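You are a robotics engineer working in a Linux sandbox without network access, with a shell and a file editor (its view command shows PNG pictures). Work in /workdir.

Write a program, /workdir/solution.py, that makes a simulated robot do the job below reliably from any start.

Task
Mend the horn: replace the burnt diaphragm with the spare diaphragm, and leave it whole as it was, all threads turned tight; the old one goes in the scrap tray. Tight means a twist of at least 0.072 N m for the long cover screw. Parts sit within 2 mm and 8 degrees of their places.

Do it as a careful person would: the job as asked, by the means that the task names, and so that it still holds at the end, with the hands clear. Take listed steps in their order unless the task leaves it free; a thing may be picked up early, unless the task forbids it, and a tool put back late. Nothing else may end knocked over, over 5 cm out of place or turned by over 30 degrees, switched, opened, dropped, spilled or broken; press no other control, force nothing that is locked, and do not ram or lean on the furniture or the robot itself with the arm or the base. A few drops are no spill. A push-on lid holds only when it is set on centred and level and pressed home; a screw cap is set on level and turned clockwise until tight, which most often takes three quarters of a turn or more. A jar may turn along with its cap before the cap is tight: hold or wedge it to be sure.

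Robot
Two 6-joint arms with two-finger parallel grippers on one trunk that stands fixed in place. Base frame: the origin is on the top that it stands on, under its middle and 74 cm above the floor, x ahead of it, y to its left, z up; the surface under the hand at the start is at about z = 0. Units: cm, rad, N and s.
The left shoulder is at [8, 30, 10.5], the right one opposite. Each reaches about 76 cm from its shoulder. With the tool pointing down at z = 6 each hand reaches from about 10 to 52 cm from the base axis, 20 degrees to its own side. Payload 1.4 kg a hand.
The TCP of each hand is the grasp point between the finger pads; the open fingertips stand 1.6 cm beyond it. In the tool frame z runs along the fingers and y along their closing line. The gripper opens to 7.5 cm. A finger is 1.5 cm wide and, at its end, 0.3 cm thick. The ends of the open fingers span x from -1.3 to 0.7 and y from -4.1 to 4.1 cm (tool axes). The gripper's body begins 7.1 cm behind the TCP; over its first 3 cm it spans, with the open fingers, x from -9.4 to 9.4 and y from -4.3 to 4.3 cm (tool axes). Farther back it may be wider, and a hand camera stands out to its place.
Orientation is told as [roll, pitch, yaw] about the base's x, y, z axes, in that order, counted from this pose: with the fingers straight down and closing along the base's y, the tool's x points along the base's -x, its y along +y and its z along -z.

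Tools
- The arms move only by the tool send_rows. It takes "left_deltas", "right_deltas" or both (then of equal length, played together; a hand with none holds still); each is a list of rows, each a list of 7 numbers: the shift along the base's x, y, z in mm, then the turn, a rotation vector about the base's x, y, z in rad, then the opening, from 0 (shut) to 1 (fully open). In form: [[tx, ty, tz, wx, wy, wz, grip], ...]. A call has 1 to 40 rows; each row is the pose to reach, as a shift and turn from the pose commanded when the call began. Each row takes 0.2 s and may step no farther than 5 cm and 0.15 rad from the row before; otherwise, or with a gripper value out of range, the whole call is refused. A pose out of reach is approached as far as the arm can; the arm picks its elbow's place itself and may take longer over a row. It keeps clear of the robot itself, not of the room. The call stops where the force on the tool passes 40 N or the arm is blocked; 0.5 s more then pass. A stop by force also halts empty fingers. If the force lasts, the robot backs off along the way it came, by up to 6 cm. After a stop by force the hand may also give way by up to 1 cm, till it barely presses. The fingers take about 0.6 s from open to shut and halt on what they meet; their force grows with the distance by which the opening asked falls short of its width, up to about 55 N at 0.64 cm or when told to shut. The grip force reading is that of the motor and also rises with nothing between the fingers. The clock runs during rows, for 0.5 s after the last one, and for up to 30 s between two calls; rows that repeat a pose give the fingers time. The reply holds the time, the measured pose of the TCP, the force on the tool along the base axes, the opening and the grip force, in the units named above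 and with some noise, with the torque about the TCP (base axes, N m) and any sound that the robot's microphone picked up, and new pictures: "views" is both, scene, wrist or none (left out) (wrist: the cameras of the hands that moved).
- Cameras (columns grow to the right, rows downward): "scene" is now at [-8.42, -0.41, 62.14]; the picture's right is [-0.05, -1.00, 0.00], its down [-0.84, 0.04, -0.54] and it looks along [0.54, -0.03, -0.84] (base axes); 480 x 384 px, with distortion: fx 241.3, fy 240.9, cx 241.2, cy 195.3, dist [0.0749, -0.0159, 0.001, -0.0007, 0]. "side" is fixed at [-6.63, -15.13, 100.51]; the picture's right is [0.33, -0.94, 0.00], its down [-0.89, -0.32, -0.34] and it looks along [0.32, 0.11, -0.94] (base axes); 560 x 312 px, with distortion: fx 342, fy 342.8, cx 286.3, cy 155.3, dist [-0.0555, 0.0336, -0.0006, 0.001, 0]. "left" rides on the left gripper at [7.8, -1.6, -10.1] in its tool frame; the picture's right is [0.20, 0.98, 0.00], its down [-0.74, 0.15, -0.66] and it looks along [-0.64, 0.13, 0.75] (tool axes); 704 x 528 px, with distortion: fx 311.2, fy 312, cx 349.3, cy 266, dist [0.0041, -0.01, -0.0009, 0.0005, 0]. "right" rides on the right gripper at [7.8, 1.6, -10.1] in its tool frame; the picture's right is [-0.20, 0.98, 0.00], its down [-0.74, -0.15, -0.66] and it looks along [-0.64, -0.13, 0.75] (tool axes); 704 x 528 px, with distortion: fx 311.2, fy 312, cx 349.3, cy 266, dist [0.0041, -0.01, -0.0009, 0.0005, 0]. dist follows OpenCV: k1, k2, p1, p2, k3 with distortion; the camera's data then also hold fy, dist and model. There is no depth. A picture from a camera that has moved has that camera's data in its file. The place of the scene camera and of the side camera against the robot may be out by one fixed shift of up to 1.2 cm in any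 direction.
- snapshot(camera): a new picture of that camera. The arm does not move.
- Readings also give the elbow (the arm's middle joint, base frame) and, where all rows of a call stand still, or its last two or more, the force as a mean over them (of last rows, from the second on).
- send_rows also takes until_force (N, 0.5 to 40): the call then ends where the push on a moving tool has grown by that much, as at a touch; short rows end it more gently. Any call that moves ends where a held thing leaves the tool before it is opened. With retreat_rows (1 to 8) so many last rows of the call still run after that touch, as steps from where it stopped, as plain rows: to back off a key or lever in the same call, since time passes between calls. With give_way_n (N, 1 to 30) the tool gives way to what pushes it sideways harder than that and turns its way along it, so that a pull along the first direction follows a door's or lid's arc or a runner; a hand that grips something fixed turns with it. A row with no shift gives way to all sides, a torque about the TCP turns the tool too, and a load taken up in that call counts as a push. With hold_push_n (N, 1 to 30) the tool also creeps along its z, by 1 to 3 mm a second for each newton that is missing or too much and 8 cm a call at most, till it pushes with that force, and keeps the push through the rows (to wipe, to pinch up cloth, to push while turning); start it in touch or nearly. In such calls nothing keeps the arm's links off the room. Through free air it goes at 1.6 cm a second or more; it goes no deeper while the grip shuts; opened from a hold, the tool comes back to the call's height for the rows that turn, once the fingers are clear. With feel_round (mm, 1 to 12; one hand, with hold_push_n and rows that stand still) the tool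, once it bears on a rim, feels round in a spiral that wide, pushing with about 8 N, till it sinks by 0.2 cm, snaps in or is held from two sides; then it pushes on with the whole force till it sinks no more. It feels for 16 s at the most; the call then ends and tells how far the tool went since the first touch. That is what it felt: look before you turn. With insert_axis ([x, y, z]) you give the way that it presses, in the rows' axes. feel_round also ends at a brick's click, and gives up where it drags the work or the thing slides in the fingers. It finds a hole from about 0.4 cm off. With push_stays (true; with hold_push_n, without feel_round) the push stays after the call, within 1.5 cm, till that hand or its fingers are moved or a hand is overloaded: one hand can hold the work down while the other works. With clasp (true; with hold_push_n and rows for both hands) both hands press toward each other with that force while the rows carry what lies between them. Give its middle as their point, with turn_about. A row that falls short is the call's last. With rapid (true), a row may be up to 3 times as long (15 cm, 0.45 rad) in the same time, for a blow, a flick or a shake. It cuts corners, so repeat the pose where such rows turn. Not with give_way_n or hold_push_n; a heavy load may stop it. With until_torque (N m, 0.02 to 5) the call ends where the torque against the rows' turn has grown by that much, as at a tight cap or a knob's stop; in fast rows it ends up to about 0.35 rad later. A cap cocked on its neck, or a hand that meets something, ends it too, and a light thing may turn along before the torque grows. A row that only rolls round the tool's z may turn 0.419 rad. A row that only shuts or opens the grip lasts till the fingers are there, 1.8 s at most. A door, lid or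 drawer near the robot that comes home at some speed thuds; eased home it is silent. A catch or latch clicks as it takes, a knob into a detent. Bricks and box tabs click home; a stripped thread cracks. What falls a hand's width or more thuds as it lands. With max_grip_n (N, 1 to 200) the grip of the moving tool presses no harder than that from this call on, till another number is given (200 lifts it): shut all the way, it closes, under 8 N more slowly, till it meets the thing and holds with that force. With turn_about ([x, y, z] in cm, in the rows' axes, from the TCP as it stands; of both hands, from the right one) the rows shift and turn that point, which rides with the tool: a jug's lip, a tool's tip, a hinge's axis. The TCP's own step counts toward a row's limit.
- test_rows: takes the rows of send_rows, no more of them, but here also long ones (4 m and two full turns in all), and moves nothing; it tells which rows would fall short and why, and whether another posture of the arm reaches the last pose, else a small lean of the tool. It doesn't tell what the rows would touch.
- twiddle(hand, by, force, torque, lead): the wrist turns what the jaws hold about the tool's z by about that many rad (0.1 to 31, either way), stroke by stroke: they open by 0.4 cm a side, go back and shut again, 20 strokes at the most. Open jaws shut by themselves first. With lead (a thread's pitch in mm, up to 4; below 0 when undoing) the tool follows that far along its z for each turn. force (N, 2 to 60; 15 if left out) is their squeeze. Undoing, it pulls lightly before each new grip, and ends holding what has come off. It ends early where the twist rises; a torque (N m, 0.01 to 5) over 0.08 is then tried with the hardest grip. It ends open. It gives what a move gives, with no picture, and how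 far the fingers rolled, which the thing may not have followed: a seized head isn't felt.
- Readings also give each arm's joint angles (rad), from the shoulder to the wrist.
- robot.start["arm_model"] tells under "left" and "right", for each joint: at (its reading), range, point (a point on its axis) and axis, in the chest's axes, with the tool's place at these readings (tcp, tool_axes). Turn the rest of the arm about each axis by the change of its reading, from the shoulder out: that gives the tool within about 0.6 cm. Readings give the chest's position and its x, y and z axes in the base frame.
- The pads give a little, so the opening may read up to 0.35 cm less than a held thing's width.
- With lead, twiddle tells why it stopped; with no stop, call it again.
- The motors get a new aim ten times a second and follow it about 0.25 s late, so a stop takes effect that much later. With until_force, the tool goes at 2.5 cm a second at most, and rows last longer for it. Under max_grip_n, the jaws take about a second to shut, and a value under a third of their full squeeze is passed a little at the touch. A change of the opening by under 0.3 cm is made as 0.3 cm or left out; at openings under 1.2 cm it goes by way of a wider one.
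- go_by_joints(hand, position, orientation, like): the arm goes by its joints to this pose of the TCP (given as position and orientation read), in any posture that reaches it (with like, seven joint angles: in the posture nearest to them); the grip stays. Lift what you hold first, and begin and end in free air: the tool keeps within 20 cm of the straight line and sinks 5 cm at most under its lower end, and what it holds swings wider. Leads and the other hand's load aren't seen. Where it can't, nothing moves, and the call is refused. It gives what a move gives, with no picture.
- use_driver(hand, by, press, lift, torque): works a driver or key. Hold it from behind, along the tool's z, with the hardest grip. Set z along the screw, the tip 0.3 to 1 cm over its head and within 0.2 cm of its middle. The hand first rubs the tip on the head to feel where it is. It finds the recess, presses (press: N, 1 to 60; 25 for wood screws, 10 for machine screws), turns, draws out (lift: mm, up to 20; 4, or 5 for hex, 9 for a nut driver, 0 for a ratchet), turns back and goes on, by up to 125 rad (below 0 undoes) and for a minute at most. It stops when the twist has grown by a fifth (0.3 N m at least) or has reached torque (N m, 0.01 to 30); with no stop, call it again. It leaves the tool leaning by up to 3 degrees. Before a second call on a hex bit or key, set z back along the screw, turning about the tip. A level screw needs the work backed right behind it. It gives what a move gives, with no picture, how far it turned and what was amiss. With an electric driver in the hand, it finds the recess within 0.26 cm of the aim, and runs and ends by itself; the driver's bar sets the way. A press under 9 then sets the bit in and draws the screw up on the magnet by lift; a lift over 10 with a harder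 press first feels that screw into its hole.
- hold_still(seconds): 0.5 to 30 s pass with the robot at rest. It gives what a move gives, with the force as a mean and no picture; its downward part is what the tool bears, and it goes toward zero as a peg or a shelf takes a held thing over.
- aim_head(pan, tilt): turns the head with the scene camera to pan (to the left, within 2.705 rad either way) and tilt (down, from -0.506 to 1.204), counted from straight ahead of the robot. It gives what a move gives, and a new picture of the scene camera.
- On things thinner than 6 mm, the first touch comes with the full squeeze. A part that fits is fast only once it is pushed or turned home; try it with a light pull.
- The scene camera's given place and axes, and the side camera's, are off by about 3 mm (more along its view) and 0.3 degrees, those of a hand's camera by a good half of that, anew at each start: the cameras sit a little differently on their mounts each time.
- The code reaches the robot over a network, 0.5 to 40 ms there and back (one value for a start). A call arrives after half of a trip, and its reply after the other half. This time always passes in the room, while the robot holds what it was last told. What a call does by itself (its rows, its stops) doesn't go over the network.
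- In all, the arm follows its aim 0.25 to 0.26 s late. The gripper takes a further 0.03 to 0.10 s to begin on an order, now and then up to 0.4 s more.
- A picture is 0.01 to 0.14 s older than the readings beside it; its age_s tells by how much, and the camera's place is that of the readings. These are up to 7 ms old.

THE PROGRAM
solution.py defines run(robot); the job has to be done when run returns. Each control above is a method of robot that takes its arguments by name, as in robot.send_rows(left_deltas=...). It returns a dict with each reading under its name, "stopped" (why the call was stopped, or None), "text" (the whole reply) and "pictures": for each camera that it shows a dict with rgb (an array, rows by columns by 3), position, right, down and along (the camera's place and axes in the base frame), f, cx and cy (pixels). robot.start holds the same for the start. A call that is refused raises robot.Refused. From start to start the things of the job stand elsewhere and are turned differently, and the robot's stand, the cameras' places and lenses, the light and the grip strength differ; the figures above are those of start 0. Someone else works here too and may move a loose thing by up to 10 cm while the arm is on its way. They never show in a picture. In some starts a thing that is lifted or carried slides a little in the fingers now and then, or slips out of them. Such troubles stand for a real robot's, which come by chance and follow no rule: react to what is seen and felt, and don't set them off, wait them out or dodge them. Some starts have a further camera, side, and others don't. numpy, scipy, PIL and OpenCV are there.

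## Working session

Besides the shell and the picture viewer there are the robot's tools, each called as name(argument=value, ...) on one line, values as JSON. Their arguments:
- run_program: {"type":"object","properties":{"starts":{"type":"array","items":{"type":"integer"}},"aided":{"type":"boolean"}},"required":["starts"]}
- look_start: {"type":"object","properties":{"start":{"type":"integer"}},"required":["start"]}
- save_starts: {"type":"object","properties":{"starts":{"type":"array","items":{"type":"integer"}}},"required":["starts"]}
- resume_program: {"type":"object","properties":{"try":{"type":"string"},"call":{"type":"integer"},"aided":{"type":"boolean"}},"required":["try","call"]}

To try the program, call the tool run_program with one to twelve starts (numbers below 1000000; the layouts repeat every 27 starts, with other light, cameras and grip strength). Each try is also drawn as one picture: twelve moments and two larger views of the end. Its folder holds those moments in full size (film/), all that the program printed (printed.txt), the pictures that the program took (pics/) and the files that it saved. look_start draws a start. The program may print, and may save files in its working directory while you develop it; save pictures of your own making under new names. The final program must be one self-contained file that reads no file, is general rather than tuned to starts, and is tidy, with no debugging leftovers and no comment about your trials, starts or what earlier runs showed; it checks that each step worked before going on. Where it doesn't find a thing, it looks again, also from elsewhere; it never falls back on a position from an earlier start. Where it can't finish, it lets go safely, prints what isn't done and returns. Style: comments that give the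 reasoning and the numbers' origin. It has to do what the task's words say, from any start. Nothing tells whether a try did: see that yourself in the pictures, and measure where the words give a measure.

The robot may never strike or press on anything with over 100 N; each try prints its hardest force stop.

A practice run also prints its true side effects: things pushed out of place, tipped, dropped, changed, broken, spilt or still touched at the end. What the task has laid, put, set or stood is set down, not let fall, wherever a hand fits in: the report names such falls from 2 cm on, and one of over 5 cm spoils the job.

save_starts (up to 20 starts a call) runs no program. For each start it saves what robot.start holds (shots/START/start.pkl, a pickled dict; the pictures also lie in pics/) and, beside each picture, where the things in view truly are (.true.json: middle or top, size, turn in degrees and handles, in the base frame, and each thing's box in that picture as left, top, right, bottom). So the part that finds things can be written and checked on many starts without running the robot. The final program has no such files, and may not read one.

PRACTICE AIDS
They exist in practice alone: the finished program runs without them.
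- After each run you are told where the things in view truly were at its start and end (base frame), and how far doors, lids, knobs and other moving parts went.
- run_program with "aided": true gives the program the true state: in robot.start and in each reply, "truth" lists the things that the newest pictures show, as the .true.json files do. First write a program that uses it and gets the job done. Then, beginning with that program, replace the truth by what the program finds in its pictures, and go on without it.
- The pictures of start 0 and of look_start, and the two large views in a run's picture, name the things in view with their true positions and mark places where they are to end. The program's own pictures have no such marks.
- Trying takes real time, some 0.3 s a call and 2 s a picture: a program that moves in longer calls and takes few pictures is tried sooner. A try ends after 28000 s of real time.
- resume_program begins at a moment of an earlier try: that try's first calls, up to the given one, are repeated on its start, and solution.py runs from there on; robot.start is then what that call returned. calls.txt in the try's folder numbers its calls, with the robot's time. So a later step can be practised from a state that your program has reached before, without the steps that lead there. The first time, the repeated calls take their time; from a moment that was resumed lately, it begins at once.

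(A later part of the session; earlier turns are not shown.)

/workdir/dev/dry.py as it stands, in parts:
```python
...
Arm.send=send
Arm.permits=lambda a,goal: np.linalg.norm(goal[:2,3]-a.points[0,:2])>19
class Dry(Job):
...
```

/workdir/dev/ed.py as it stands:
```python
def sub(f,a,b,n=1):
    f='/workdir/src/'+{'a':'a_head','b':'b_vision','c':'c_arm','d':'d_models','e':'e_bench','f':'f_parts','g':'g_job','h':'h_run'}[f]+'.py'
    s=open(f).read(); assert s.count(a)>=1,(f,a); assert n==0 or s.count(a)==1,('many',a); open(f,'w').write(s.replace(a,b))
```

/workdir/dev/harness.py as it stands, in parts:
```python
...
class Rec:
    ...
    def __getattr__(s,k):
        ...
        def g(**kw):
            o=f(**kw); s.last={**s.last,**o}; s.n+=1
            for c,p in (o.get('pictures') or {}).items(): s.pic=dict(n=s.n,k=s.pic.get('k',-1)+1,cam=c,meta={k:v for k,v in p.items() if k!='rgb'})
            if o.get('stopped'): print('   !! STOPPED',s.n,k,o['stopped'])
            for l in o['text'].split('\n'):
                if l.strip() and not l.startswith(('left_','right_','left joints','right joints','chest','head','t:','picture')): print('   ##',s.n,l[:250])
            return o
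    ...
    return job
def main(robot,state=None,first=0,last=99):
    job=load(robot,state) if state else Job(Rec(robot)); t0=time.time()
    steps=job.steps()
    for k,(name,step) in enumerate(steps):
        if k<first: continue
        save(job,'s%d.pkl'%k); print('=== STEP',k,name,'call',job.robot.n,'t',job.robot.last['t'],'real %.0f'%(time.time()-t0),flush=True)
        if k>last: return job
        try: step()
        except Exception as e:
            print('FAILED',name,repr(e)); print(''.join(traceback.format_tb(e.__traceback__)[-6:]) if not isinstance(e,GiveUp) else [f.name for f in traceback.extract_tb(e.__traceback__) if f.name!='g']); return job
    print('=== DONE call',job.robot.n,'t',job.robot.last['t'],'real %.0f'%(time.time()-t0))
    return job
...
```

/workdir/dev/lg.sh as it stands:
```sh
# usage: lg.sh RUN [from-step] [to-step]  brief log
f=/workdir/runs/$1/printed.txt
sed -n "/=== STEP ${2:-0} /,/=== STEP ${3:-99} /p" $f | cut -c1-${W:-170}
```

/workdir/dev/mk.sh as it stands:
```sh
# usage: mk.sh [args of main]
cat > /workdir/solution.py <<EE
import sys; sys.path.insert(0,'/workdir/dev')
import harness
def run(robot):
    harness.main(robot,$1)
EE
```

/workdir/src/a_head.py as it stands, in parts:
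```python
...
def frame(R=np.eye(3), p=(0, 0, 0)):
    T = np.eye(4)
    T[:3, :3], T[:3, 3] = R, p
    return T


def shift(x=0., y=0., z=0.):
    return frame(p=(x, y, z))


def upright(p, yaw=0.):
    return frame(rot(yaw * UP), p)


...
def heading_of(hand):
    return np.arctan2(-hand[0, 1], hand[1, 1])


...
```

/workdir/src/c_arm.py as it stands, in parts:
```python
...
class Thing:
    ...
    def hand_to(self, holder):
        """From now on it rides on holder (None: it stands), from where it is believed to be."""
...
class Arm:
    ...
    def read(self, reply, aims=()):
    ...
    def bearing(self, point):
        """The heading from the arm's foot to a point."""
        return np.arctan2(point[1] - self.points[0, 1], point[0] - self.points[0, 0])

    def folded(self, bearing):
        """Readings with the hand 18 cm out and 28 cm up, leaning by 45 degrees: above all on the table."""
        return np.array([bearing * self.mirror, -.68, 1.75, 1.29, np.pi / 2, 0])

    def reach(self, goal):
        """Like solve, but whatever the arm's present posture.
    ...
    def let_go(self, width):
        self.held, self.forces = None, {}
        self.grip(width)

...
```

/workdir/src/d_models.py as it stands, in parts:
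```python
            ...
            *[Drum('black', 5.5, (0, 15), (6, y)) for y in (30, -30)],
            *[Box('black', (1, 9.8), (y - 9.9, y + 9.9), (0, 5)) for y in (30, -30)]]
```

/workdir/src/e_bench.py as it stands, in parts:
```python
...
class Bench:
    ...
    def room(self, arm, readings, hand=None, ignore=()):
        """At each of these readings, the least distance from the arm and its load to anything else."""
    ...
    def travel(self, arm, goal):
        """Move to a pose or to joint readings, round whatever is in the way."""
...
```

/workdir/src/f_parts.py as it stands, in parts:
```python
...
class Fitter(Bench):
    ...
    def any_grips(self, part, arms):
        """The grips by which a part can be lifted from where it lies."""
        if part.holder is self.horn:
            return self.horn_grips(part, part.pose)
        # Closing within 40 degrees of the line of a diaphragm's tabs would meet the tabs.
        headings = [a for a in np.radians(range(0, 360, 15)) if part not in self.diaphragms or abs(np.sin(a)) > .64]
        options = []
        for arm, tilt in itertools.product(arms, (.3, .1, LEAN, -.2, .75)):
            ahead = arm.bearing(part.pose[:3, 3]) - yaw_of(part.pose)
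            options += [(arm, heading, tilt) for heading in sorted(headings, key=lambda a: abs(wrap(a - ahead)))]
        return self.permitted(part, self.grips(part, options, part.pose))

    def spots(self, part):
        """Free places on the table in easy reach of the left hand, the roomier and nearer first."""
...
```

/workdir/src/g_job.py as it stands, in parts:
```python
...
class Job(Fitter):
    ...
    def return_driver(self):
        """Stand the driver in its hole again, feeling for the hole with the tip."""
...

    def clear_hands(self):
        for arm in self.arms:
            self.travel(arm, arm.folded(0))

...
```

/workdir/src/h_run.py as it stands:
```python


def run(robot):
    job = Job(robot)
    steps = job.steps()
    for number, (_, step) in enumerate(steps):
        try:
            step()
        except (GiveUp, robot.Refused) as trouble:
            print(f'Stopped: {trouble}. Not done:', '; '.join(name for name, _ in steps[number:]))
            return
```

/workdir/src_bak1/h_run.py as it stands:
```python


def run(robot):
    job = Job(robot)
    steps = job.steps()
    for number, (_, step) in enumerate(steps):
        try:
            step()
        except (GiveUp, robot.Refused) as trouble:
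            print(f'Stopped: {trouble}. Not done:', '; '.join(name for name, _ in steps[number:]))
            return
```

```bash
cd /workdir/dev; python - <<'E'
from ed import sub
sub('d',"Box('black', (1, 9.8), (y - 9.9, y + 9.9), (0, 5))","Box('black', (1, 9.5), (y - 9.7, y + 9.7), (0, 4.8))")
sub('f',"(.3, .1, LEAN, -.2, .75)","(.3, .1, LEAN, .75, -.2, -.4)")
s=open('/workdir/dev/dry.py').read()
s=s.replace("a.points[0,:2])>19","a.points[0,:2])>19 or goal[:2,2]@[np.cos(heading_of(goal)),np.sin(heading_of(goal))]<-.25 and heading_of(goal)<0")
open('/workdir/dev/dry.py','w').write(s)
E
python dry.py 4 8 18 24; bash mk.sh "last=1"
```

```text
4 6s rows 2061 [0 views r spare diaphragm] l:spare h-0.8 t0.6 sp1.0 >(30,40) >(24,49) >(17,-10) >(29,13) l:spare h-0.6 t0.6 sp2.1 l:ring h0.2 t0.6 sp2.1 l:cover h0.0 t0.6 sp4.3
8 4s rows 1982 l:spare h-1.5 t0.3 sp1.4 >(17,-10) >(31,35) >(31,47) >(34,18) l:spare h0.0 t0.6 sp2.4 l:ring h-0.0 t0.6 sp2.1 l:cover h-0.0 t0.6 sp4.3
18 4s rows 1964 l:spare h0.1 t0.3 sp2.5 >(15,-3) >(35,39) >(26,47) >(34,23) l:spare h-0.0 t0.6 sp2.4 l:ring h0.0 t0.6 sp2.1 l:cover h0.0 t0.6 sp4.3
24 4s rows 1859 l:spare h0.4 t0.6 sp2.4 >(17,-10) >(35,-0) >(32,27) >(34,13) l:spare h0.0 t0.6 sp2.4 l:ring h-0.0 t0.6 sp2.1 l:cover h-0.0 t0.6 sp2.8
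```

run_program(starts=[4,8,18,24,31,35], aided=true)

```text
start 4: the program ran to its end; ended at 126 s after 54 calls; force stops 0; side effects: none; picture: runs/037_start4/film.png
truly, at the start (base frame, cm): spare diaphragm middle [14.6, -21.0, 0.8], turned 101.0 degrees; blue driver cover middle [28.2, -15.0, 9.8], turned -90.0 degrees; long cover screw middle [31.9, -15.0, 9.0], turned -90.0 degrees; scrap top [28.8, 13.0, 0.4], turned -90.0 degrees; leaflet middle [51.2, -16.9, 13.3], turned -97.0 degrees; speaker horn middle [27.8, -15.0, 4.2], turned -90.0 degrees; scrap tray middle [28.8, 13.0, 1.5], turned -90.0 degrees; cross screwdriver middle [42.1, -45.2, 10.1], turned -4.0 degrees; electric cross screwdriver middle [33.9, -44.6, 15.9], turned -4.0 degrees; tool block middle [38.0, -44.9, 3.5], turned -4.0 degrees; pink packing pad middle [18.3, -33.0, 0.4], turned -90.0 degrees; spirit bottle middle [13.3, -43.0, 4.1], turned -91.0 degrees; screw block middle [16.8, 1.0, 1.3], turned -90.0 degrees
truly, at the end (base frame, cm): spare diaphragm middle [10.2, -8.7, 0.8], turned 168.0 degrees; blue driver cover middle [28.2, -15.0, 9.8], turned -90.0 degrees; long cover screw middle [31.9, -15.0, 9.0], turned -90.0 degrees; long cover screw middle [25.8, -11.4, 9.0], turned -90.0 degrees; long cover screw middle [25.8, -18.6, 9.0], turned -90.0 degrees; scrap top [28.8, 13.0, 0.4], turned -90.0 degrees; screw block middle [16.8, 1.0, 1.3], turned -90.0 degrees; speaker horn middle [27.8, -15.0, 4.2], turned -90.0 degrees; pink packing pad middle [18.3, -33.0, 0.4], turned -90.0 degrees; scrap tray middle [28.8, 13.0, 1.5], turned -90.0 degrees; spirit bottle middle [13.3, -43.0, 4.1], turned -91.0 degrees; leaflet middle [51.2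, -16.9, 13.3], turned -97.0 degrees; way bar (green end pushed in: it drives in; red: o middle [33.9, -44.1, 10.8], slid to -0.5 (shut -0.5, open 0.5); electric cross screwdriver shaft middle [33.8, -44.6, 5.5], turned to 0.1 degrees (shut 0.0, open 360.0); electric cross screwdriver middle [33.9, -44.6, 15.9], turned -4.0 degrees; tool block middle [38.0, -44.9, 3.5], turned -4.0 degrees
truly, parts that move: way bar (green end pushed in: it drives in; red: o slides from -5 (shut) to 5 (open) mm: -5 at the start, -5 to -5 on the way, -5 at the end; electric cross screwdriver shaft turns from 0 (shut) to 360 (open) degrees: 0.1 at the start, 0.1 to 0.1 on the way, 0.1 at the end
 cm and 0.0 rad; another posture of the arm reaches the last pose)
   ## 25 right hand would fall short: row 2 (row 2: the arm would meet the robot's body; short by 4.1 cm and 0.0 rad; no clear posture reaches the last pose from here; it does with the tool turned by [-0.209, 0.14, -0.035] rad about the base axes)
 = waiting_place(spare diaphragm, (right h2.36 t-0.40,right h2.36 t-0.20)) (right h2.36 t-0.40,[ 8.67 -7.92  0.  ]) 
 > pick(spare diaphragm, right h2.36 t-0.40) #25 t71
  = right.grip(6.40) None at [ 17.37 -20.96   9.08] w 6.39 F [-0.1, 0.4, 0.1] calls 1
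  .  28 r spare diaphragm 0.86/145 step [ 3.3 -6.4  2.  -0.5 -0.7  0. ] sd [5.9 3.5 5.1 0.8 1.2 1.1] ERR [-10.7   2.4   1.9] mm yaw -1 tilt 0
  .  30 r spare diaphragm 0.94/120 step [ 2.  -1.4 -1.6 -0.3  0.2  0.1] sd [1.2 1.  1.2 0.7 0.7 0.3] ERR [-15.3   4.6   1.3] mm yaw -2 tilt 0
  .M 32 r spare diaphragm 0.89/136 step [ 5.1 -2.   0.2  0.2 -0.1  4.3] sd [0.6 0.5 0.6 0.5 0.6 0.3] ERR [-16.2   5.    1.5] mm yaw -0 tilt 0
  = right.settle([ 13.   -20.63   2.75], (0.15,0.15,0.10), 0.03) True at [ 13.11 -20.58   2.77] w 6.39 F [1.3, -1.3, -1.3] calls 2
  = right.grip(0) None at [ 13.11 -20.59   2.73] w 5.53 F [-0.2, 0.5, -0.7] calls 2
  = right.dip(3) 0.04 at [ 16.1  -20.14   6.73] w 5.53 F [0.4, 0.7, -0.9] calls 3
  .  40 r spare diaphragm 0.73/83 step [-1.1 -0.4  0.2  0.3 -0.  -0.7] sd [1.4 1.4 1.4 1.8 1.8 1.8] ERR [-12.5   4.5   1.9] mm yaw -1 tilt 26
 < pick True
 > set_down(right, [ 8.67 -7.92  0.  ]) #40 t99
  .  42 r spare diaphragm 0.87/107 step [ 0.  -0.  -0.2  0.1 -0.  -0.3] sd [1.  1.  1.3 1.6 1.8 0.6] ERR [-16.8   8.3   4.3] mm yaw -1 tilt 13
  = right.dip(-1.09) 0.05 at [ 8.94 -7.6   2.89] w 5.53 F [-0.4, -2.0, 2.8] calls 3
  = right.grip(7.50) None at [ 8.92 -7.66  2.76] w 7.50 F [-0.6, 0.0, -0.2] calls 1
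  = right.dip(3.50) 0.04 at [ 9.51 -6.59  6.28] w 7.50 F [1.0, 0.0, -0.5] calls 3
  .  51 r spare diaphragm 0.93/139 step [-0.6  1.2  3.5  0.4  0.8  0.3] sd [5.3 5.6 1.7 0.5 0.8 2. ] ERR [-16.6   7.8   0. ] mm yaw -1 tilt 0
  = right.grip(7.50) None at [ 9.51 -6.57  5.88] w 7.50 F [0.0, -0.1, 0.1] calls 1
< park_part True
> inspect(spare diaphragm, right, left) #52 t120
 = search(view, spare diaphragm) True [ 8.59 -7.76  0.  ] yaw -126 ERR [-16.1   9.4   0. ] mm yaw -24 tilt 0
 TURN again
 .  54 r spare diaphragm 0.94/164 step [ 0.   0.2 -1.  -0.  -0.7 -0.4] sd [12.4 12.4  5.2  6.9  6.9  6.3] ERR [-15.9   9.5  -0.9] mm yaw -1 tilt 0
=== STEP 2 take the driver call 54 t 126.3 real 82

start 8: the program ran to its end; ended at 112 s after 76 calls; force stops 0; side effects: none; picture: runs/037_start8/film.png
truly, at the start (base frame, cm): spare diaphragm middle [13.0, -17.1, 0.8], turned 150.0 degrees; blue driver cover middle [33.2, -10.0, 9.8], turned -90.0 degrees; long cover screw middle [36.9, -10.0, 9.0], turned -90.0 degrees; scrap top [33.8, 18.0, 0.4], turned -90.0 degrees; way bar (green end pushed in: it drives in; red: o middle [38.1, -37.8, 10.8], slid to -0.5 (shut -0.5, open 0.5); speaker horn middle [32.8, -10.0, 4.2], turned -90.0 degrees; scrap tray middle [33.8, 18.0, 1.5], turned -90.0 degrees; electric cross screwdriver middle [38.1, -38.2, 15.9], turned -3.0 degrees; electric cross screwdriver shaft middle [38.0, -38.3, 5.5], turned to 0.1 degrees (shut 0.0, open 360.0); cross screwdriver middle [46.3, -38.9, 10.1], turned -3.0 degrees; tool block middle [42.2, -38.6, 3.5], turned -3.0 degrees; pink packing pad middle [23.3, -28.0, 0.4], turned -90.0 degrees; leaflet middle [56.2, -8.6, 13.3], turned -96.0 degrees; screw block middle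 [21.8, 6.0, 1.3], turned -90.0 degrees
truly, at the end (base frame, cm): spare diaphragm middle [17.7, -11.0, 0.8], turned -108.0 degrees; blue driver cover middle [33.2, -10.0, 9.8], turned -90.0 degrees; long cover screw middle [36.9, -10.0, 9.0], turned -90.0 degrees; long cover screw middle [30.8, -6.4, 9.0], turned -90.0 degrees; long cover screw middle [30.8, -13.6, 9.0], turned -90.0 degrees; scrap top [33.8, 18.0, 0.4], turned -90.0 degrees; speaker horn middle [32.8, -10.0, 4.2], turned -90.0 degrees; pink packing pad middle [23.3, -28.0, 0.4], turned -90.0 degrees; screw block middle [21.8, 6.0, 1.3], turned -90.0 degrees; spirit bottle middle [18.3, -38.0, 4.1], turned -91.0 degrees; electric cross screwdriver middle [38.1, -38.2, 15.9], turned -3.0 degrees; scrap tray middle [33.8, 18.0, 1.5], turned -90.0 degrees; tool block middle [42.2, -38.6, 3.5], turned -3.0 degrees; leaflet middle [56.2, -8.6, 13.3], turned -96.0 degrees; cross screwdriver middle [46.3, -38.9, 10.1], turned -3.0 degrees
truly, parts that move: way bar (green end pushed in: it drives in; red: o slides from -5 (shut) to 5 (open) mm: -5 at the start, -5 to -5 on the way, -5 at the end; electric cross screwdriver shaft turns from 0 (shut) to 360 (open) degrees: 0.1 at the start, 0.1 to 0.1 on the way, 0.1 at the end

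   ## 36 left hand would fall short: row 1, 2 (row 1: joint 4 at its end (1 is at the shoulder); short by 50.6 cm and 2.775 rad; another posture of the arm reaches the last pose)
   ## 37 every row is in reach
   ## 38 every row is in reach
   ## 39 every row is in reach
   ## 40 every row is in reach
   ## 41 every row is in reach
   ## 42 every row is in reach
 = waiting_place(spare diaphragm, [19]) (right h2.36 t0.30,[ 17.22 -10.46   0.  ]) 
 > pick(spare diaphragm, right h2.36 t0.30) #42 t60
  = right.grip(6.40) None at [ 13.21 -15.04   8.  ] w 6.38 F [0.1, 0.2, 0.4] calls 1
  .  45 r spare diaphragm 0.90/141 step [ 1.1 -1.4  1.  -0.3 -0.8 -0.2] sd [4.9 3.  4.  1.  1.2 0.7] ERR [-3.3  2.4 -0.2] mm yaw -0 tilt 0
  .  47 r spare diaphragm 0.88/130 step [-0.1 -0.3  0.8 -0.1  0.2  0.1] sd [1.  0.7 0.7 0.4 0.4 0.3] ERR [-3.2  4.2  1.4] mm yaw -0 tilt 0
  .  49 r spare diaphragm 0.80/113 step [ 1.  -0.3 -0.5  0.  -0.1  0.1] sd [0.5 0.6 0.5 0.3 0.3 0.3] ERR [-3.8  3.9  1.5] mm yaw -0 tilt 0
  = right.settle([ 12.3  -16.81   2.8 ], (0.15,0.15,0.10), 0.03) True at [ 12.3  -16.75   2.87] w 6.38 F [1.2, 0.9, 0.5] calls 7
  = right.grip(0) None at [ 12.33 -16.78   2.87] w 5.51 F [-0.5, 1.4, 0.4] calls 2
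  = right.dip(3) 0.07 at [ 13.09 -15.49   6.01] w 5.51 F [-0.7, 0.9, 0.3] calls 3
  .  62 r spare diaphragm 0.90/104 step [-0.4  0.3 -0.2  0.1  0.4 -0.1] sd [1.4 1.4 1.4 1.7 1.7 1.8] ERR [-2.8  3.8  1.7] mm yaw -1 tilt 13
 < pick True
 > set_down(right, [ 17.22 -10.46   0.  ]) #62 t87
  TURN again
  .  64 r spare diaphragm 0.96/120 step [ 1.2 -1.7  0.2 -0.1  0.3  0.2] sd [1.  1.  1.3 1.3 1.3 2.4] ERR [-3.4  6.3  1.3] mm yaw -1 tilt 11
  = right.dip(-1.38) 0.10 at [ 17.24 -10.54   2.74] w 5.51 F [-2.0, -2.0, 3.4] calls 3
  = right.grip(7.50) None at [ 17.29 -10.53   2.74] w 7.51 F [-0.9, 0.2, -0.1] calls 1
  = right.dip(3.50) -0.10 at [17.95 -9.58  6.51] w 7.51 F [1.2, 1.5, 0.6] calls 3
  .  73 r spare diaphragm 0.91/136 step [ 0.8  0.5  1.6  0.4 -0.2 -0.1] sd [5.3 4.7 1.7 0.6 0.6 2.4] ERR [-5.   5.7  0. ] mm yaw -1 tilt 0
  = right.grip(7.50) None at [17.89 -9.61  6.35] w 7.51 F [2.1, 0.4, 0.7] calls 1
< park_part True
> inspect(spare diaphragm, right, left) #74 t109
 = search(view, spare diaphragm) True [ 17.28 -10.64   0.  ] yaw -18 ERR [-4.2  3.6  0. ] mm yaw -0 tilt 0
 .  76 r spare diaphragm 0.86/139 step [-0.   0.  -0.7 -0.5 -0.1 -0. ] sd [12.2 12.2  5.1  6.8  6.8  5.8] ERR [-4.2  3.7 -0.7] mm yaw -0 tilt 0
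=== STEP 2 take the driver call 76 t 111.5 real 72

start 18: the program ran to its end; ended at 103 s after 90 calls; force stops 0; side effects: none; picture: runs/037_start18/film.png
truly, at the start (base frame, cm): spare diaphragm middle [16.3, -18.8, 1.6], turned -102.0 degrees; blue driver cover middle [33.2, -5.0, 9.8], turned -90.0 degrees; scrap top [33.8, 23.0, 0.4], turned -90.0 degrees; scrap tray middle [33.8, 23.0, 1.5], turned -90.0 degrees; way bar (green end pushed in: it drives in; red: o middle [39.7, -37.6, 10.8], slid to -0.5 (shut -0.5, open 0.5); electric cross screwdriver middle [39.5, -38.0, 15.9], turned -22.0 degrees; electric cross screwdriver shaft middle [39.4, -38.1, 5.5], turned to 0.1 degrees (shut 0.0, open 360.0); speaker horn middle [32.8, -5.0, 4.2], turned -90.0 degrees; tool block middle [43.3, -39.7, 3.5], turned -22.0 degrees; cross screwdriver middle [47.2, -41.2, 10.1], turned -22.0 degrees; spirit bottle middle [18.3, -33.0, 4.1], turned -91.0 degrees; pink packing pad middle [14.8, -15.7, 0.4], turned -113.0 degrees; screw block middle [21.8, 11.0, 1.3], turned -90.0 degrees; leaflet middle [57.8, 2.1, 13.3], turned -82.0 degrees
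truly, at the end (base frame, cm): spare diaphragm middle [15.3, -3.4, 0.8], turned -110.0 degrees; blue driver cover middle [33.2, -5.0, 9.8], turned -90.0 degrees; long cover screw middle [36.9, -5.0, 9.0], turned -90.0 degrees; long cover screw middle [30.8, -1.4, 9.0], turned -90.0 degrees; long cover screw middle [30.8, -8.6, 9.0], turned -90.0 degrees; scrap top [33.8, 23.0, 0.4], turned -90.0 degrees; pink packing pad middle [14.8, -15.7, 0.4], turned -113.0 degrees; speaker horn middle [32.8, -5.0, 4.2], turned -90.0 degrees; screw block middle [21.8, 11.0, 1.3], turned -90.0 degrees; spirit bottle middle [18.3, -33.0, 4.1], turned -91.0 degrees; scrap tray middle [33.8, 23.0, 1.5], turned -90.0 degrees; electric cross screwdriver middle [39.5, -38.0, 15.9], turned -22.0 degrees; leaflet middle [57.8, 2.1, 13.3], turned -82.0 degrees
truly, parts that move: way bar (green end pushed in: it drives in; red: o slides from -5 (shut) to 5 (open) mm: -5 at the start, -5 to -5 on the way, -5 at the end; electric cross screwdriver shaft turns from 0 (shut) to 360 (open) degrees: 0.1 at the start, 0.1 to 0.1 on the way, 0.1 at the end
ort: row 2 (row 2: the arm would meet the robot's body; short by 0.6 cm and 0.0 rad; no clear posture reaches the last pose from here; it does with the tool turned by [-0.105, 0.14, -0.192] rad about the base axes)
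   ## 57 every row is in reach
   ## 58 every row is in reach
   ## 59 every row is in reach
   ## 60 every row is in reach
   ## 61 every row is in reach
   ## 62 every row is in reach
 = waiting_place(spare diaphragm, [38]) (right h2.36 t0.30,[15.1  -2.76  0.  ]) 
 > pick(spare diaphragm, right h2.36 t0.30) #62 t57
  = right.grip(6.40) None at [ 17.6  -18.24   8.4 ] w 6.38 F [0.4, -0.1, 1.3] calls 1
  .  65 r spare diaphragm 0.61/89 step [ 1.9  4.2 -3.7 -0.3 -1.4 -0. ] sd [3.8 2.9 3.3 1.  1.5 2.1] ERR [ 2.8  1.9 -0.6] mm yaw -0 tilt 0
  .  67 r spare diaphragm 0.65/91 step [ 0.   1.1  0.8  0.3 -0.2  0.2] sd [0.6 0.9 0.7 0.4 0.4 0.4] ERR [ 2.5  1.8 -0.5] mm yaw -1 tilt 0
  .  69 r spare diaphragm 0.61/91 step [-0.5 -0.1  0.3 -0.1  0.   0.3] sd [0.4 0.5 0.5 0.3 0.3 0.3] ERR [ 2.6  2.2 -0. ] mm yaw -0 tilt 0
  = right.settle([ 16.75 -18.87   3.44], (0.15,0.15,0.10), 0.03) True at [ 16.71 -18.87   3.44] w 6.38 F [-0.2, 0.2, -1.9] calls 1
  = right.grip(0) None at [ 16.72 -18.86   3.45] w 5.51 F [0.0, 0.6, -0.3] calls 2
  = right.dip(3) 0.04 at [ 17.61 -18.     6.53] w 5.51 F [1.5, -0.4, -0.3] calls 3
  .  76 r spare diaphragm 0.88/110 step [-0.2  0.4 -0.3  0.2 -0.4  0.1] sd [1.4 1.4 1.3 1.7 1.7 1.8] ERR [3.2 3.1 0.2] mm yaw -1 tilt 12
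 < pick True
 > set_down(right, [15.1  -2.76  0.  ]) #76 t83
  .  78 r spare diaphragm 0.93/116 step [-0.1  0.1 -0.  -0.1 -0.1  0. ] sd [1.  1.  1.3 1.3 1.3 0.6] ERR [-0.8  4.7  2. ] mm yaw -0 tilt 9
  = right.dip(-1.24) 0.18 at [15.37 -3.28  2.68] w 5.51 F [-1.7, -2.3, 3.1] calls 3
  = right.grip(7.50) None at [15.36 -3.32  2.55] w 7.49 F [0.4, 1.7, -0.3] calls 1
  = right.dip(3.50) -0.02 at [15.65 -2.62  6.11] w 7.49 F [-0.4, 1.4, -0.6] calls 3
  .  87 r spare diaphragm 0.87/134 step [ 0.3 -0.   1.7  0.2  0.  -0.2] sd [5.5 4.8 1.9 0.6 0.3 1.9] ERR [-0.8  4.7  0. ] mm yaw 0 tilt 0
  = right.grip(7.50) None at [15.66 -2.6   5.99] w 7.49 F [0.2, 1.6, -0.2] calls 1
< park_part True
> inspect(spare diaphragm, right, left) #88 t100
 = search(view, spare diaphragm) True [15.38 -2.99  0.  ] yaw -20 ERR [0.8 4.1 0. ] mm yaw 0 tilt 0
 .  90 r spare diaphragm 0.85/144 step [ 0.   0.  -0.4 -0.1  0.1 -0. ] sd [12.4 12.2  5.1  6.8  6.8  5.8] ERR [ 0.8  4.2 -0.4] mm yaw 0 tilt 0
=== STEP 2 take the driver call 90 t 103.3 real 68

start 24: the program ran to its end; ended at 106 s after 73 calls; force stops 0; side effects: none; picture: runs/037_start24/film.png
truly, at the start (base frame, cm): spare diaphragm middle [19.6, -21.6, 0.8], turned -9.0 degrees; blue driver cover middle [33.2, -15.0, 9.8], turned -90.0 degrees; long cover screw middle [36.9, -15.0, 9.0], turned -90.0 degrees; scrap top [33.8, 13.0, 0.4], turned -90.0 degrees; speaker horn middle [32.8, -15.0, 4.2], turned -90.0 degrees; cross screwdriver middle [40.0, -49.3, 10.1], turned -9.0 degrees; pink packing pad middle [23.3, -33.0, 0.4], turned -90.0 degrees; scrap tray middle [33.8, 13.0, 1.5], turned -90.0 degrees; electric cross screwdriver middle [31.9, -47.9, 15.9], turned -9.0 degrees; tool block middle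 [36.0, -48.7, 3.5], turned -9.0 degrees; leaflet middle [55.4, -14.4, 13.3], turned -97.0 degrees; spirit bottle middle [18.3, -43.0, 4.1], turned -91.0 degrees; screw block middle [21.8, 1.0, 1.3], turned -90.0 degrees
truly, at the end (base frame, cm): spare diaphragm middle [16.7, -11.3, 0.8], turned -106.0 degrees; blue driver cover middle [33.2, -15.0, 9.8], turned -90.0 degrees; long cover screw middle [36.9, -15.0, 9.0], turned -90.0 degrees; long cover screw middle [30.8, -11.4, 9.0], turned -90.0 degrees; long cover screw middle [30.8, -18.6, 9.0], turned -90.0 degrees; scrap top [33.8, 13.0, 0.4], turned -90.0 degrees; speaker horn middle [32.8, -15.0, 4.2], turned -90.0 degrees; screw block middle [21.8, 1.0, 1.3], turned -90.0 degrees; pink packing pad middle [23.3, -33.0, 0.4], turned -90.0 degrees; spirit bottle middle [18.3, -43.0, 4.1], turned -91.0 degrees; scrap tray middle [33.8, 13.0, 1.5], turned -90.0 degrees; leaflet middle [55.4, -14.4, 13.3], turned -97.0 degrees; electric cross screwdriver shaft middle [31.8, -48.0, 5.5], turned to 0.1 degrees (shut 0.0, open 360.0); electric cross screwdriver middle [31.9, -47.9, 15.9], turned -9.0 degrees; tool block middle [36.0, -48.7, 3.5], turned -9.0 degrees; cross screwdriver middle [40.0, -49.3, 10.1], turned -9.0 degrees
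truly, parts that move: way bar (green end pushed in: it drives in; red: o slides from -5 (shut) to 5 (open) mm: -5 at the start, -5 to -5 on the way, -5 at the end; electric cross screwdriver shaft turns from 0 (shut) to 360 (open) degrees: 0.1 at the start, 0.1 to 0.1 on the way, 0.1 at the end
# 35 every row is in reach
   ## 36 every row is in reach
   ## 37 every row is in reach
   ## 38 every row is in reach
   ## 39 every row is in reach
   ## 40 every row is in reach
   ## 41 every row is in reach
   ## 42 every row is in reach
   ## 43 every row is in reach
   ## 44 every row is in reach
   ## 45 every row is in reach
   ## 46 every row is in reach
   ## 47 every row is in reach
 = waiting_place(spare diaphragm, [27]) (right h0.79 t0.30,[ 17.24 -10.46   0.  ]) 
 > pick(spare diaphragm, right h0.79 t0.30) #47 t57
  = right.grip(6.40) None at [ 22.03 -20.87   7.61] w 6.38 F [-0.1, 0.1, -1.0] calls 1
  .  50 r spare diaphragm 0.77/123 step [ 3.7  1.   0.5  0.   0.1 -0.1] sd [3.1 4.1 2.  1.2 1.  2.6] ERR [ 7.3  5.2 -0.7] mm yaw 1 tilt 0
  .  52 r spare diaphragm 0.80/101 step [ 0.4  0.4  0.2 -0.1  0.   0.2] sd [0.7 0.7 0.8 0.4 0.5 0.4] ERR [ 7.8  5.9 -0. ] mm yaw 1 tilt 0
  .  54 r spare diaphragm 0.78/113 step [-0.   0.5 -0.2 -0.   0.1  0. ] sd [0.5 0.5 0.6 0.3 0.4 0.3] ERR [7.7 6.2 0.2] mm yaw 1 tilt 0
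  = right.settle([ 20.59 -21.26   2.67], (0.15,0.15,0.10), 0.03) True at [ 20.44 -21.3    2.64] w 6.38 F [0.2, 0.3, 1.0] calls 0
  = right.grip(0) None at [ 20.43 -21.31   2.66] w 5.52 F [-0.5, 0.3, 0.0] calls 2
  = right.dip(3) 0.00 at [ 21.61 -20.64   5.71] w 5.52 F [1.4, 0.6, -0.7] calls 2
  .  59 r spare diaphragm 0.74/88 step [-0.5  1.1  0.1  0.1  0.1  0.3] sd [1.4 1.4 1.3 1.7 1.7 1.8] ERR [8.7 6.5 0.4] mm yaw 3 tilt 12
 < pick True
 > set_down(right, [ 17.24 -10.46   0.  ]) #59 t80
  .  61 r spare diaphragm 0.90/101 step [-0.3 -0.1  0.3 -0.3  0.3 -0.1] sd [1.1 1.  1.3 1.3 1.3 0.7] ERR [7.  7.6 3. ] mm yaw 0 tilt 11
  = right.dip(-1.39) 0.08 at [ 16.99 -10.56   2.66] w 5.52 F [-0.9, -1.5, 3.1] calls 3
  = right.grip(7.50) None at [ 16.95 -10.62   2.51] w 7.50 F [1.7, 0.8, -0.6] calls 1
  = right.dip(3.50) -0.08 at [17.41 -9.59  6.1 ] w 7.50 F [-0.3, 0.8, -0.2] calls 3
  .  70 r spare diaphragm 0.80/125 step [-1.6  0.2  2.   0.5  0.4 -0.1] sd [5.7 5.1 2.  0.8 0.4 2.1] ERR [5.8 7.8 0. ] mm yaw 2 tilt 0
  = right.grip(7.50) None at [17.52 -9.66  5.89] w 7.50 F [0.2, 0.1, -0.7] calls 1
< park_part True
> inspect(spare diaphragm, right, left) #71 t101
 = search(view, spare diaphragm) True [ 17.31 -10.68   0.  ] yaw -15 ERR [6.1 6.2 0. ] mm yaw 1 tilt 0
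 .  73 r spare diaphragm 0.85/137 step [-0.   0.  -1.1 -0.4  0.1 -0. ] sd [12.3 12.3  5.1  6.9  6.8  5.8] ERR [ 6.1  6.3 -1.1] mm yaw 1 tilt 0
=== STEP 2 take the driver call 73 t 105.5 real 70

start 31: the program ran to its end; ended at 123 s after 51 calls; force stops 0; side effects: none; picture: runs/037_start31/film.png
truly, at the start (base frame, cm): spare diaphragm middle [14.6, -21.0, 0.8], turned 101.0 degrees; blue driver cover middle [28.2, -15.0, 9.8], turned -90.0 degrees; long cover screw middle [31.9, -15.0, 9.0], turned -90.0 degrees; scrap top [28.8, 13.0, 0.4], turned -90.0 degrees; leaflet middle [51.2, -16.9, 13.3], turned -97.0 degrees; speaker horn middle [27.8, -15.0, 4.2], turned -90.0 degrees; scrap tray middle [28.8, 13.0, 1.5], turned -90.0 degrees; cross screwdriver middle [42.1, -45.2, 10.1], turned -4.0 degrees; electric cross screwdriver middle [33.9, -44.6, 15.9], turned -4.0 degrees; tool block middle [38.0, -44.9, 3.5], turned -4.0 degrees; pink packing pad middle [18.3, -33.0, 0.4], turned -90.0 degrees; spirit bottle middle [13.3, -43.0, 4.1], turned -91.0 degrees; screw block middle [16.8, 1.0, 1.3], turned -90.0 degrees
truly, at the end (base frame, cm): spare diaphragm middle [9.5, -9.2, 0.8], turned 168.0 degrees; blue driver cover middle [28.2, -15.0, 9.8], turned -90.0 degrees; long cover screw middle [31.9, -15.0, 9.0], turned -90.0 degrees; long cover screw middle [25.8, -11.4, 9.0], turned -90.0 degrees; long cover screw middle [25.8, -18.6, 9.0], turned -90.0 degrees; scrap top [28.8, 13.0, 0.4], turned -90.0 degrees; screw block middle [16.8, 1.0, 1.3], turned -90.0 degrees; speaker horn middle [27.8, -15.0, 4.2], turned -90.0 degrees; pink packing pad middle [18.3, -33.0, 0.4], turned -90.0 degrees; scrap tray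 middle [28.8, 13.0, 1.5], turned -90.0 degrees; spirit bottle middle [13.3, -43.0, 4.1], turned -91.0 degrees; leaflet middle [51.2, -16.9, 13.3], turned -97.0 degrees; way bar (green end pushed in: it drives in; red: o middle [33.9, -44.1, 10.8], slid to -0.5 (shut -0.5, open 0.5); electric cross screwdriver shaft middle [33.8, -44.6, 5.5], turned to 0.1 degrees (shut 0.0, open 360.0); electric cross screwdriver middle [33.9, -44.6, 15.9], turned -4.0 degrees; tool block middle [38.0, -44.9, 3.5], turned -4.0 degrees
truly, parts that move: way bar (green end pushed in: it drives in; red: o slides from -5 (shut) to 5 (open) mm: -5 at the start, -5 to -5 on the way, -5 at the end; electric cross screwdriver shaft turns from 0 (shut) to 360 (open) degrees: 0.1 at the start, 0.1 to 0.1 on the way, 0.1 at the end
5.9] ERR [-9.1 -4.6  1. ] mm yaw -1 tilt 0
> park_part(spare diaphragm) #18 t58
 = left.grip(6.40) None at [22.11 35.53 26.86] w 6.37 F [0.3, -0.6, 0.1] calls 1
 = right.grip(6.40) None at [ 22.05 -35.    27.18] w 6.40 F [-0.5, -0.4, -0.2] calls 1
   ## 22 every row is in reach
   ## 23 every row is in reach
 = waiting_place(spare diaphragm, (right h2.36 t-0.40,right h2.36 t-0.20)) (right h2.36 t-0.40,[ 8.68 -7.9   0.  ]) 
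 > pick(spare diaphragm, right h2.36 t-0.40) #23 t70
  = right.grip(6.40) None at [ 17.28 -21.19   9.38] w 6.40 F [-0.2, -0.3, -0.1] calls 1
  .  26 r spare diaphragm 0.92/152 step [ 0.4 -9.3  1.6 -1.5 -0.5 -0.7] sd [6.1 4.3 5.5 1.1 1.3 1.3] ERR [-11.1   1.7   0.5] mm yaw -0 tilt 0
  .  28 r spare diaphragm 0.88/122 step [ 2.3 -1.6 -1.3 -0.3 -0.1  0.1] sd [1.5 0.9 1.4 0.6 0.7 0.3] ERR [-15.    4.1   0.2] mm yaw -1 tilt 0
  .w 30 r spare diaphragm 0.91/126 step [ 4.  -1.3  0.2 -0.1 -0.5  0.3] sd [0.6 0.5 0.6 0.5 0.6 0.3] ERR [-13.2   3.7   0.6] mm yaw -1 tilt 0
  = right.settle([ 13.49 -20.78   2.67], (0.15,0.15,0.10), 0.03) True at [ 13.59 -20.8    2.76] w 6.40 F [1.5, -0.4, 0.3] calls 1
  = right.grip(0) None at [ 13.61 -20.82   2.76] w 5.51 F [1.1, 0.3, -0.4] calls 2
  = right.dip(3) 0.01 at [ 16.3  -20.59   6.59] w 5.51 F [-0.7, 1.4, -1.3] calls 3
  .  37 r spare diaphragm 0.68/77 step [-0.1 -0.5  0.6  0.1 -0.1  0.1] sd [1.4 1.4 1.4 1.8 1.8 1.8] ERR [-10.3   3.6   2.1] mm yaw -1 tilt 25
 < pick True
 > set_down(right, [ 8.68 -7.9   0.  ]) #37 t96
  .  39 r spare diaphragm 0.81/109 step [-0.1 -0.2  0.4 -0.6 -0.2  0.5] sd [1.  1.  1.3 1.6 1.6 0.6] ERR [-10.1  11.7   4.3] mm yaw -1 tilt 12
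  = right.dip(-1.21) -0.09 at [ 8.87 -7.7   2.87] w 5.51 F [-0.6, -1.7, 2.4] calls 3
  = right.grip(7.50) None at [ 8.92 -7.65  2.83] w 7.51 F [-0.1, 0.0, -0.3] calls 1
  = right.dip(3.50) -0.03 at [ 9.54 -6.59  6.4 ] w 7.51 F [0.3, 1.1, -1.4] calls 3
  .  48 r spare diaphragm 0.89/142 step [-1.3  1.9  3.   0.3  0.7 -0.4] sd [4.9 5.8 1.8 0.4 0.7 2. ] ERR [-11.1  11.6   0. ] mm yaw -1 tilt 0
  = right.grip(7.50) None at [ 9.48 -6.56  6.06] w 7.51 F [-1.2, -0.6, -0.7] calls 1
< park_part True
> inspect(spare diaphragm, right, left) #49 t116
 = search(view, spare diaphragm) True [ 8.38 -7.83  0.  ] yaw -112 ERR [-11.2  13.7  -0. ] mm yaw -10 tilt 0
 TURN again
 .  51 r spare diaphragm 0.89/153 step [ 0.   0.   0.4  0.1 -0.6 -0.5] sd [12.2 12.5  5.2  6.8  6.9  6.3] ERR [-11.2  13.7   0.4] mm yaw -3 tilt 0
=== STEP 2 take the driver call 51 t 123.1 real 84

start 35: the program ran to its end; ended at 110 s after 72 calls; force stops 0; side effects: none; picture: runs/037_start35/film.png
truly, at the start (base frame, cm): spare diaphragm middle [13.0, -17.1, 0.8], turned 150.0 degrees; blue driver cover middle [33.2, -10.0, 9.8], turned -90.0 degrees; long cover screw middle [36.9, -10.0, 9.0], turned -90.0 degrees; scrap top [33.8, 18.0, 0.4], turned -90.0 degrees; way bar (green end pushed in: it drives in; red: o middle [38.1, -37.8, 10.8], slid to -0.5 (shut -0.5, open 0.5); speaker horn middle [32.8, -10.0, 4.2], turned -90.0 degrees; electric cross screwdriver middle [38.1, -38.2, 15.9], turned -3.0 degrees; scrap tray middle [33.8, 18.0, 1.5], turned -90.0 degrees; electric cross screwdriver shaft middle [38.0, -38.3, 5.5], turned to 0.1 degrees (shut 0.0, open 360.0); cross screwdriver middle [46.3, -38.9, 10.1], turned -3.0 degrees; tool block middle [42.2,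 -38.6, 3.5], turned -3.0 degrees; pink packing pad middle [23.3, -28.0, 0.4], turned -90.0 degrees; leaflet middle [56.2, -8.6, 13.3], turned -96.0 degrees; spirit bottle middle [18.3, -38.0, 4.1], turned -91.0 degrees; screw block middle [21.8, 6.0, 1.3], turned -90.0 degrees
truly, at the end (base frame, cm): spare diaphragm middle [17.9, -10.9, 0.8], turned -109.0 degrees; blue driver cover middle [33.2, -10.0, 9.8], turned -90.0 degrees; long cover screw middle [36.9, -10.0, 9.0], turned -90.0 degrees; long cover screw middle [30.8, -6.4, 9.0], turned -90.0 degrees; long cover screw middle [30.8, -13.6, 9.0], turned -90.0 degrees; scrap top [33.8, 18.0, 0.4], turned -90.0 degrees; speaker horn middle [32.8, -10.0, 4.2], turned -90.0 degrees; pink packing pad middle [23.3, -28.0, 0.4], turned -90.0 degrees; screw block middle [21.8, 6.0, 1.3], turned -90.0 degrees; spirit bottle middle [18.3, -38.0, 4.1], turned -91.0 degrees; electric cross screwdriver middle [38.1, -38.2, 15.9], turned -3.0 degrees; scrap tray middle [33.8, 18.0, 1.5], turned -90.0 degrees; tool block middle [42.2, -38.6, 3.5], turned -3.0 degrees; leaflet middle [56.2, -8.6, 13.3], turned -96.0 degrees; cross screwdriver middle [46.3, -38.9, 10.1], turned -3.0 degrees
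truly, parts that move: way bar (green end pushed in: it drives in; red: o slides from -5 (shut) to 5 (open) mm: -5 at the start, -5 to -5 on the way, -5 at the end; electric cross screwdriver shaft turns from 0 (shut) to 360 (open) degrees: 0.1 at the start, 0.1 to 0.1 on the way, 0.1 at the end
row is in reach
   ## 38 every row is in reach
   ## 39 left hand would fall short: row 1 (row 1: joint 4 at its end (1 is at the shoulder); short by 44.2 cm and 0.559 rad; another posture of the arm reaches the last pose)
   ## 40 every row is in reach
   ## 41 every row is in reach
   ## 42 every row is in reach
   ## 43 every row is in reach
   ## 44 every row is in reach
 = waiting_place(spare diaphragm, [21]) (right h2.36 t0.30,[ 17.25 -10.47   0.  ]) 
 > pick(spare diaphragm, right h2.36 t0.30) #44 t63
  = right.grip(6.40) None at [ 12.87 -15.08   8.05] w 6.40 F [1.2, -0.4, 0.0] calls 1
  .  47 r spare diaphragm 0.81/126 step [-2.1  0.8  0.3 -0.4  0.2 -0.7] sd [4.7 4.6 3.6 1.4 1.4 2.3] ERR [-4.4  3.8  0.9] mm yaw -0 tilt 0
  .  49 r spare diaphragm 0.87/129 step [-0.8  0.3  1.   0.   0.4 -0. ] sd [1.  0.6 0.7 0.4 0.4 0.3] ERR [-3.7  4.9  2. ] mm yaw 0 tilt 0
  .  51 r spare diaphragm 0.74/104 step [ 0.5 -0.5 -0.6 -0.2 -0.1  0.1] sd [0.5 0.6 0.5 0.3 0.3 0.3] ERR [-4.3  4.4  1.7] mm yaw -0 tilt 0
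  = right.settle([ 12.24 -16.75   2.82], (0.15,0.15,0.10), 0.03) True at [ 12.23 -16.73   2.9 ] w 6.40 F [0.7, 1.1, 0.3] calls 1
  = right.grip(0) None at [ 12.15 -16.88   2.92] w 5.51 F [0.4, -0.3, -0.7] calls 2
  = right.dip(3) 0.03 at [ 12.73 -15.52   6.12] w 5.51 F [-1.1, 1.1, -0.9] calls 3
  .  58 r spare diaphragm 0.90/106 step [ 1.   0.5 -0.  -0.2  0.2 -0. ] sd [1.4 1.4 1.3 1.7 1.7 1.8] ERR [-3.7  5.   2.9] mm yaw -0 tilt 13
 < pick True
 > set_down(right, [ 17.25 -10.47   0.  ]) #58 t85
  .  60 r spare diaphragm 0.88/107 step [ 0.1 -0.1  0.1 -0.1 -0.2  0.2] sd [1.  1.  1.3 1.3 1.3 0.7] ERR [-5.6  7.   1.9] mm yaw -0 tilt 12
  = right.dip(-1.56) 0.10 at [ 17.46 -10.63   2.75] w 5.51 F [-2.8, -1.8, 2.3] calls 3
  = right.grip(7.50) None at [ 17.46 -10.63   2.73] w 7.51 F [-0.6, -1.5, 0.3] calls 1
  = right.dip(3.50) 0.03 at [18.08 -9.72  6.38] w 7.51 F [-0.7, 0.0, -1.9] calls 3
  .  69 r spare diaphragm 0.89/136 step [ 0.8  0.3  1.4  0.3  0.1 -0.1] sd [5.  4.6 1.7 0.6 0.4 2. ] ERR [-5.6  6.3  0. ] mm yaw 0 tilt 0
  = right.grip(7.50) None at [18.09 -9.74  6.23] w 7.51 F [0.1, 0.3, -0.6] calls 1
< park_part True
> inspect(spare diaphragm, right, left) #70 t107
 = search(view, spare diaphragm) True [ 17.48 -10.44   0.  ] yaw -18 ERR [-4.2  4.6  0. ] mm yaw 1 tilt 0
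 .  72 r spare diaphragm 0.80/128 step [ 0.   0.  -0.6 -0.5 -0.2 -0. ] sd [12.2 12.2  5.1  6.8  6.8  5.7] ERR [-4.2  4.7 -0.6] mm yaw 1 tilt 0
=== STEP 2 take the driver call 72 t 109.7 real 72
```

```bash
cd /workdir/dev; python - <<'E'
from ed import sub
sub('g','''    def clear_hands(self):
''','''    def put_down(self, arm):
        """Lay what a hand holds on a free spot of the table; the driver is laid on its side."""
        thing = arm.held
        rest = frame(rot([0, 1.5, 0]), 2.5 * UP) @ shift(z=-16) if thing is self.driver else np.eye(4)
        for spot, turn in itertools.product(self.spots(self.ring), (0, .8, -.8, 1.5, -1.5)):
            place = upright(spot, arm.bearing(spot) - heading_of(inv(thing.local)) + turn) @ rest
            q = arm.reach(shift(z=3) @ place @ inv(thing.local))
            if q is not None and self.room(arm, [q])[0] > 2:
                self.travel(arm, q)
                arm.dip(-3.3)
                break
        thing.hand_to(None)
        arm.let_go(7.5)
        arm.dip(5)

    def free_hand(self, arm):
        if arm.held is self.driver:
            with contextlib.suppress(GiveUp):
                self.return_driver()
        if arm.held:
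            self.put_down(arm)

    def clear_hands(self):
''')
s=open('/workdir/src/h_run.py').read()
s=s.replace('''            return
''','''            break
    else:
        return
    for arm in job.arms:
        with contextlib.suppress(GiveUp, robot.Refused):
            job.free_hand(arm)
            job.travel(arm, arm.folded(0))
''')
open('/workdir/src/h_run.py','w').write(s)
s=open('/workdir/dev/harness.py').read()
s=s.replace('''def main(robot,state=None,first=0,last=99):
''','''def main(robot,*a,**k):
    out=sys.stdout
    with open('log.txt','w',buffering=1) as f, contextlib.redirect_stdout(f): job=main_(robot,*a,**k)
    L=open('log.txt').read().split('\\n'); c=collections.Counter(l.strip()[:2] for l in L)
    for l in L:
        if l.startswith(('FAILED','=== DONE','[')) or 'STOPPED' in l or 'slipped' in l: print(l[:200])
    print('X',c['X '],'M',c['.M'],'pick False',sum('< pick False' in l for l in L),'seat False',sum('< seat False' in l for l in L),'run_driver',sum('> run_driver' in l for l in L),'hunt',sum('> hunt' in l for l in L))
def main_(robot,state=None,first=0,last=99):
''')
s=s.replace("if l.strip() and not l.startswith((","if k!='test_rows' and l.strip() and not l.startswith((")
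open('/workdir/dev/harness.py','w').write(s)
E
sed -i 's#printed.txt#log.txt; [ -f $f ] || f=/workdir/runs/$1/printed.txt#' lg.sh; cat lg.sh; bash mk.sh ""
```

```text
# usage: lg.sh RUN [from-step] [to-step]  brief log
f=/workdir/runs/$1/log.txt; [ -f $f ] || f=/workdir/runs/$1/printed.txt
sed -n "/=== STEP ${2:-0} /,/=== STEP ${3:-99} /p" $f | cut -c1-${W:-170}
```

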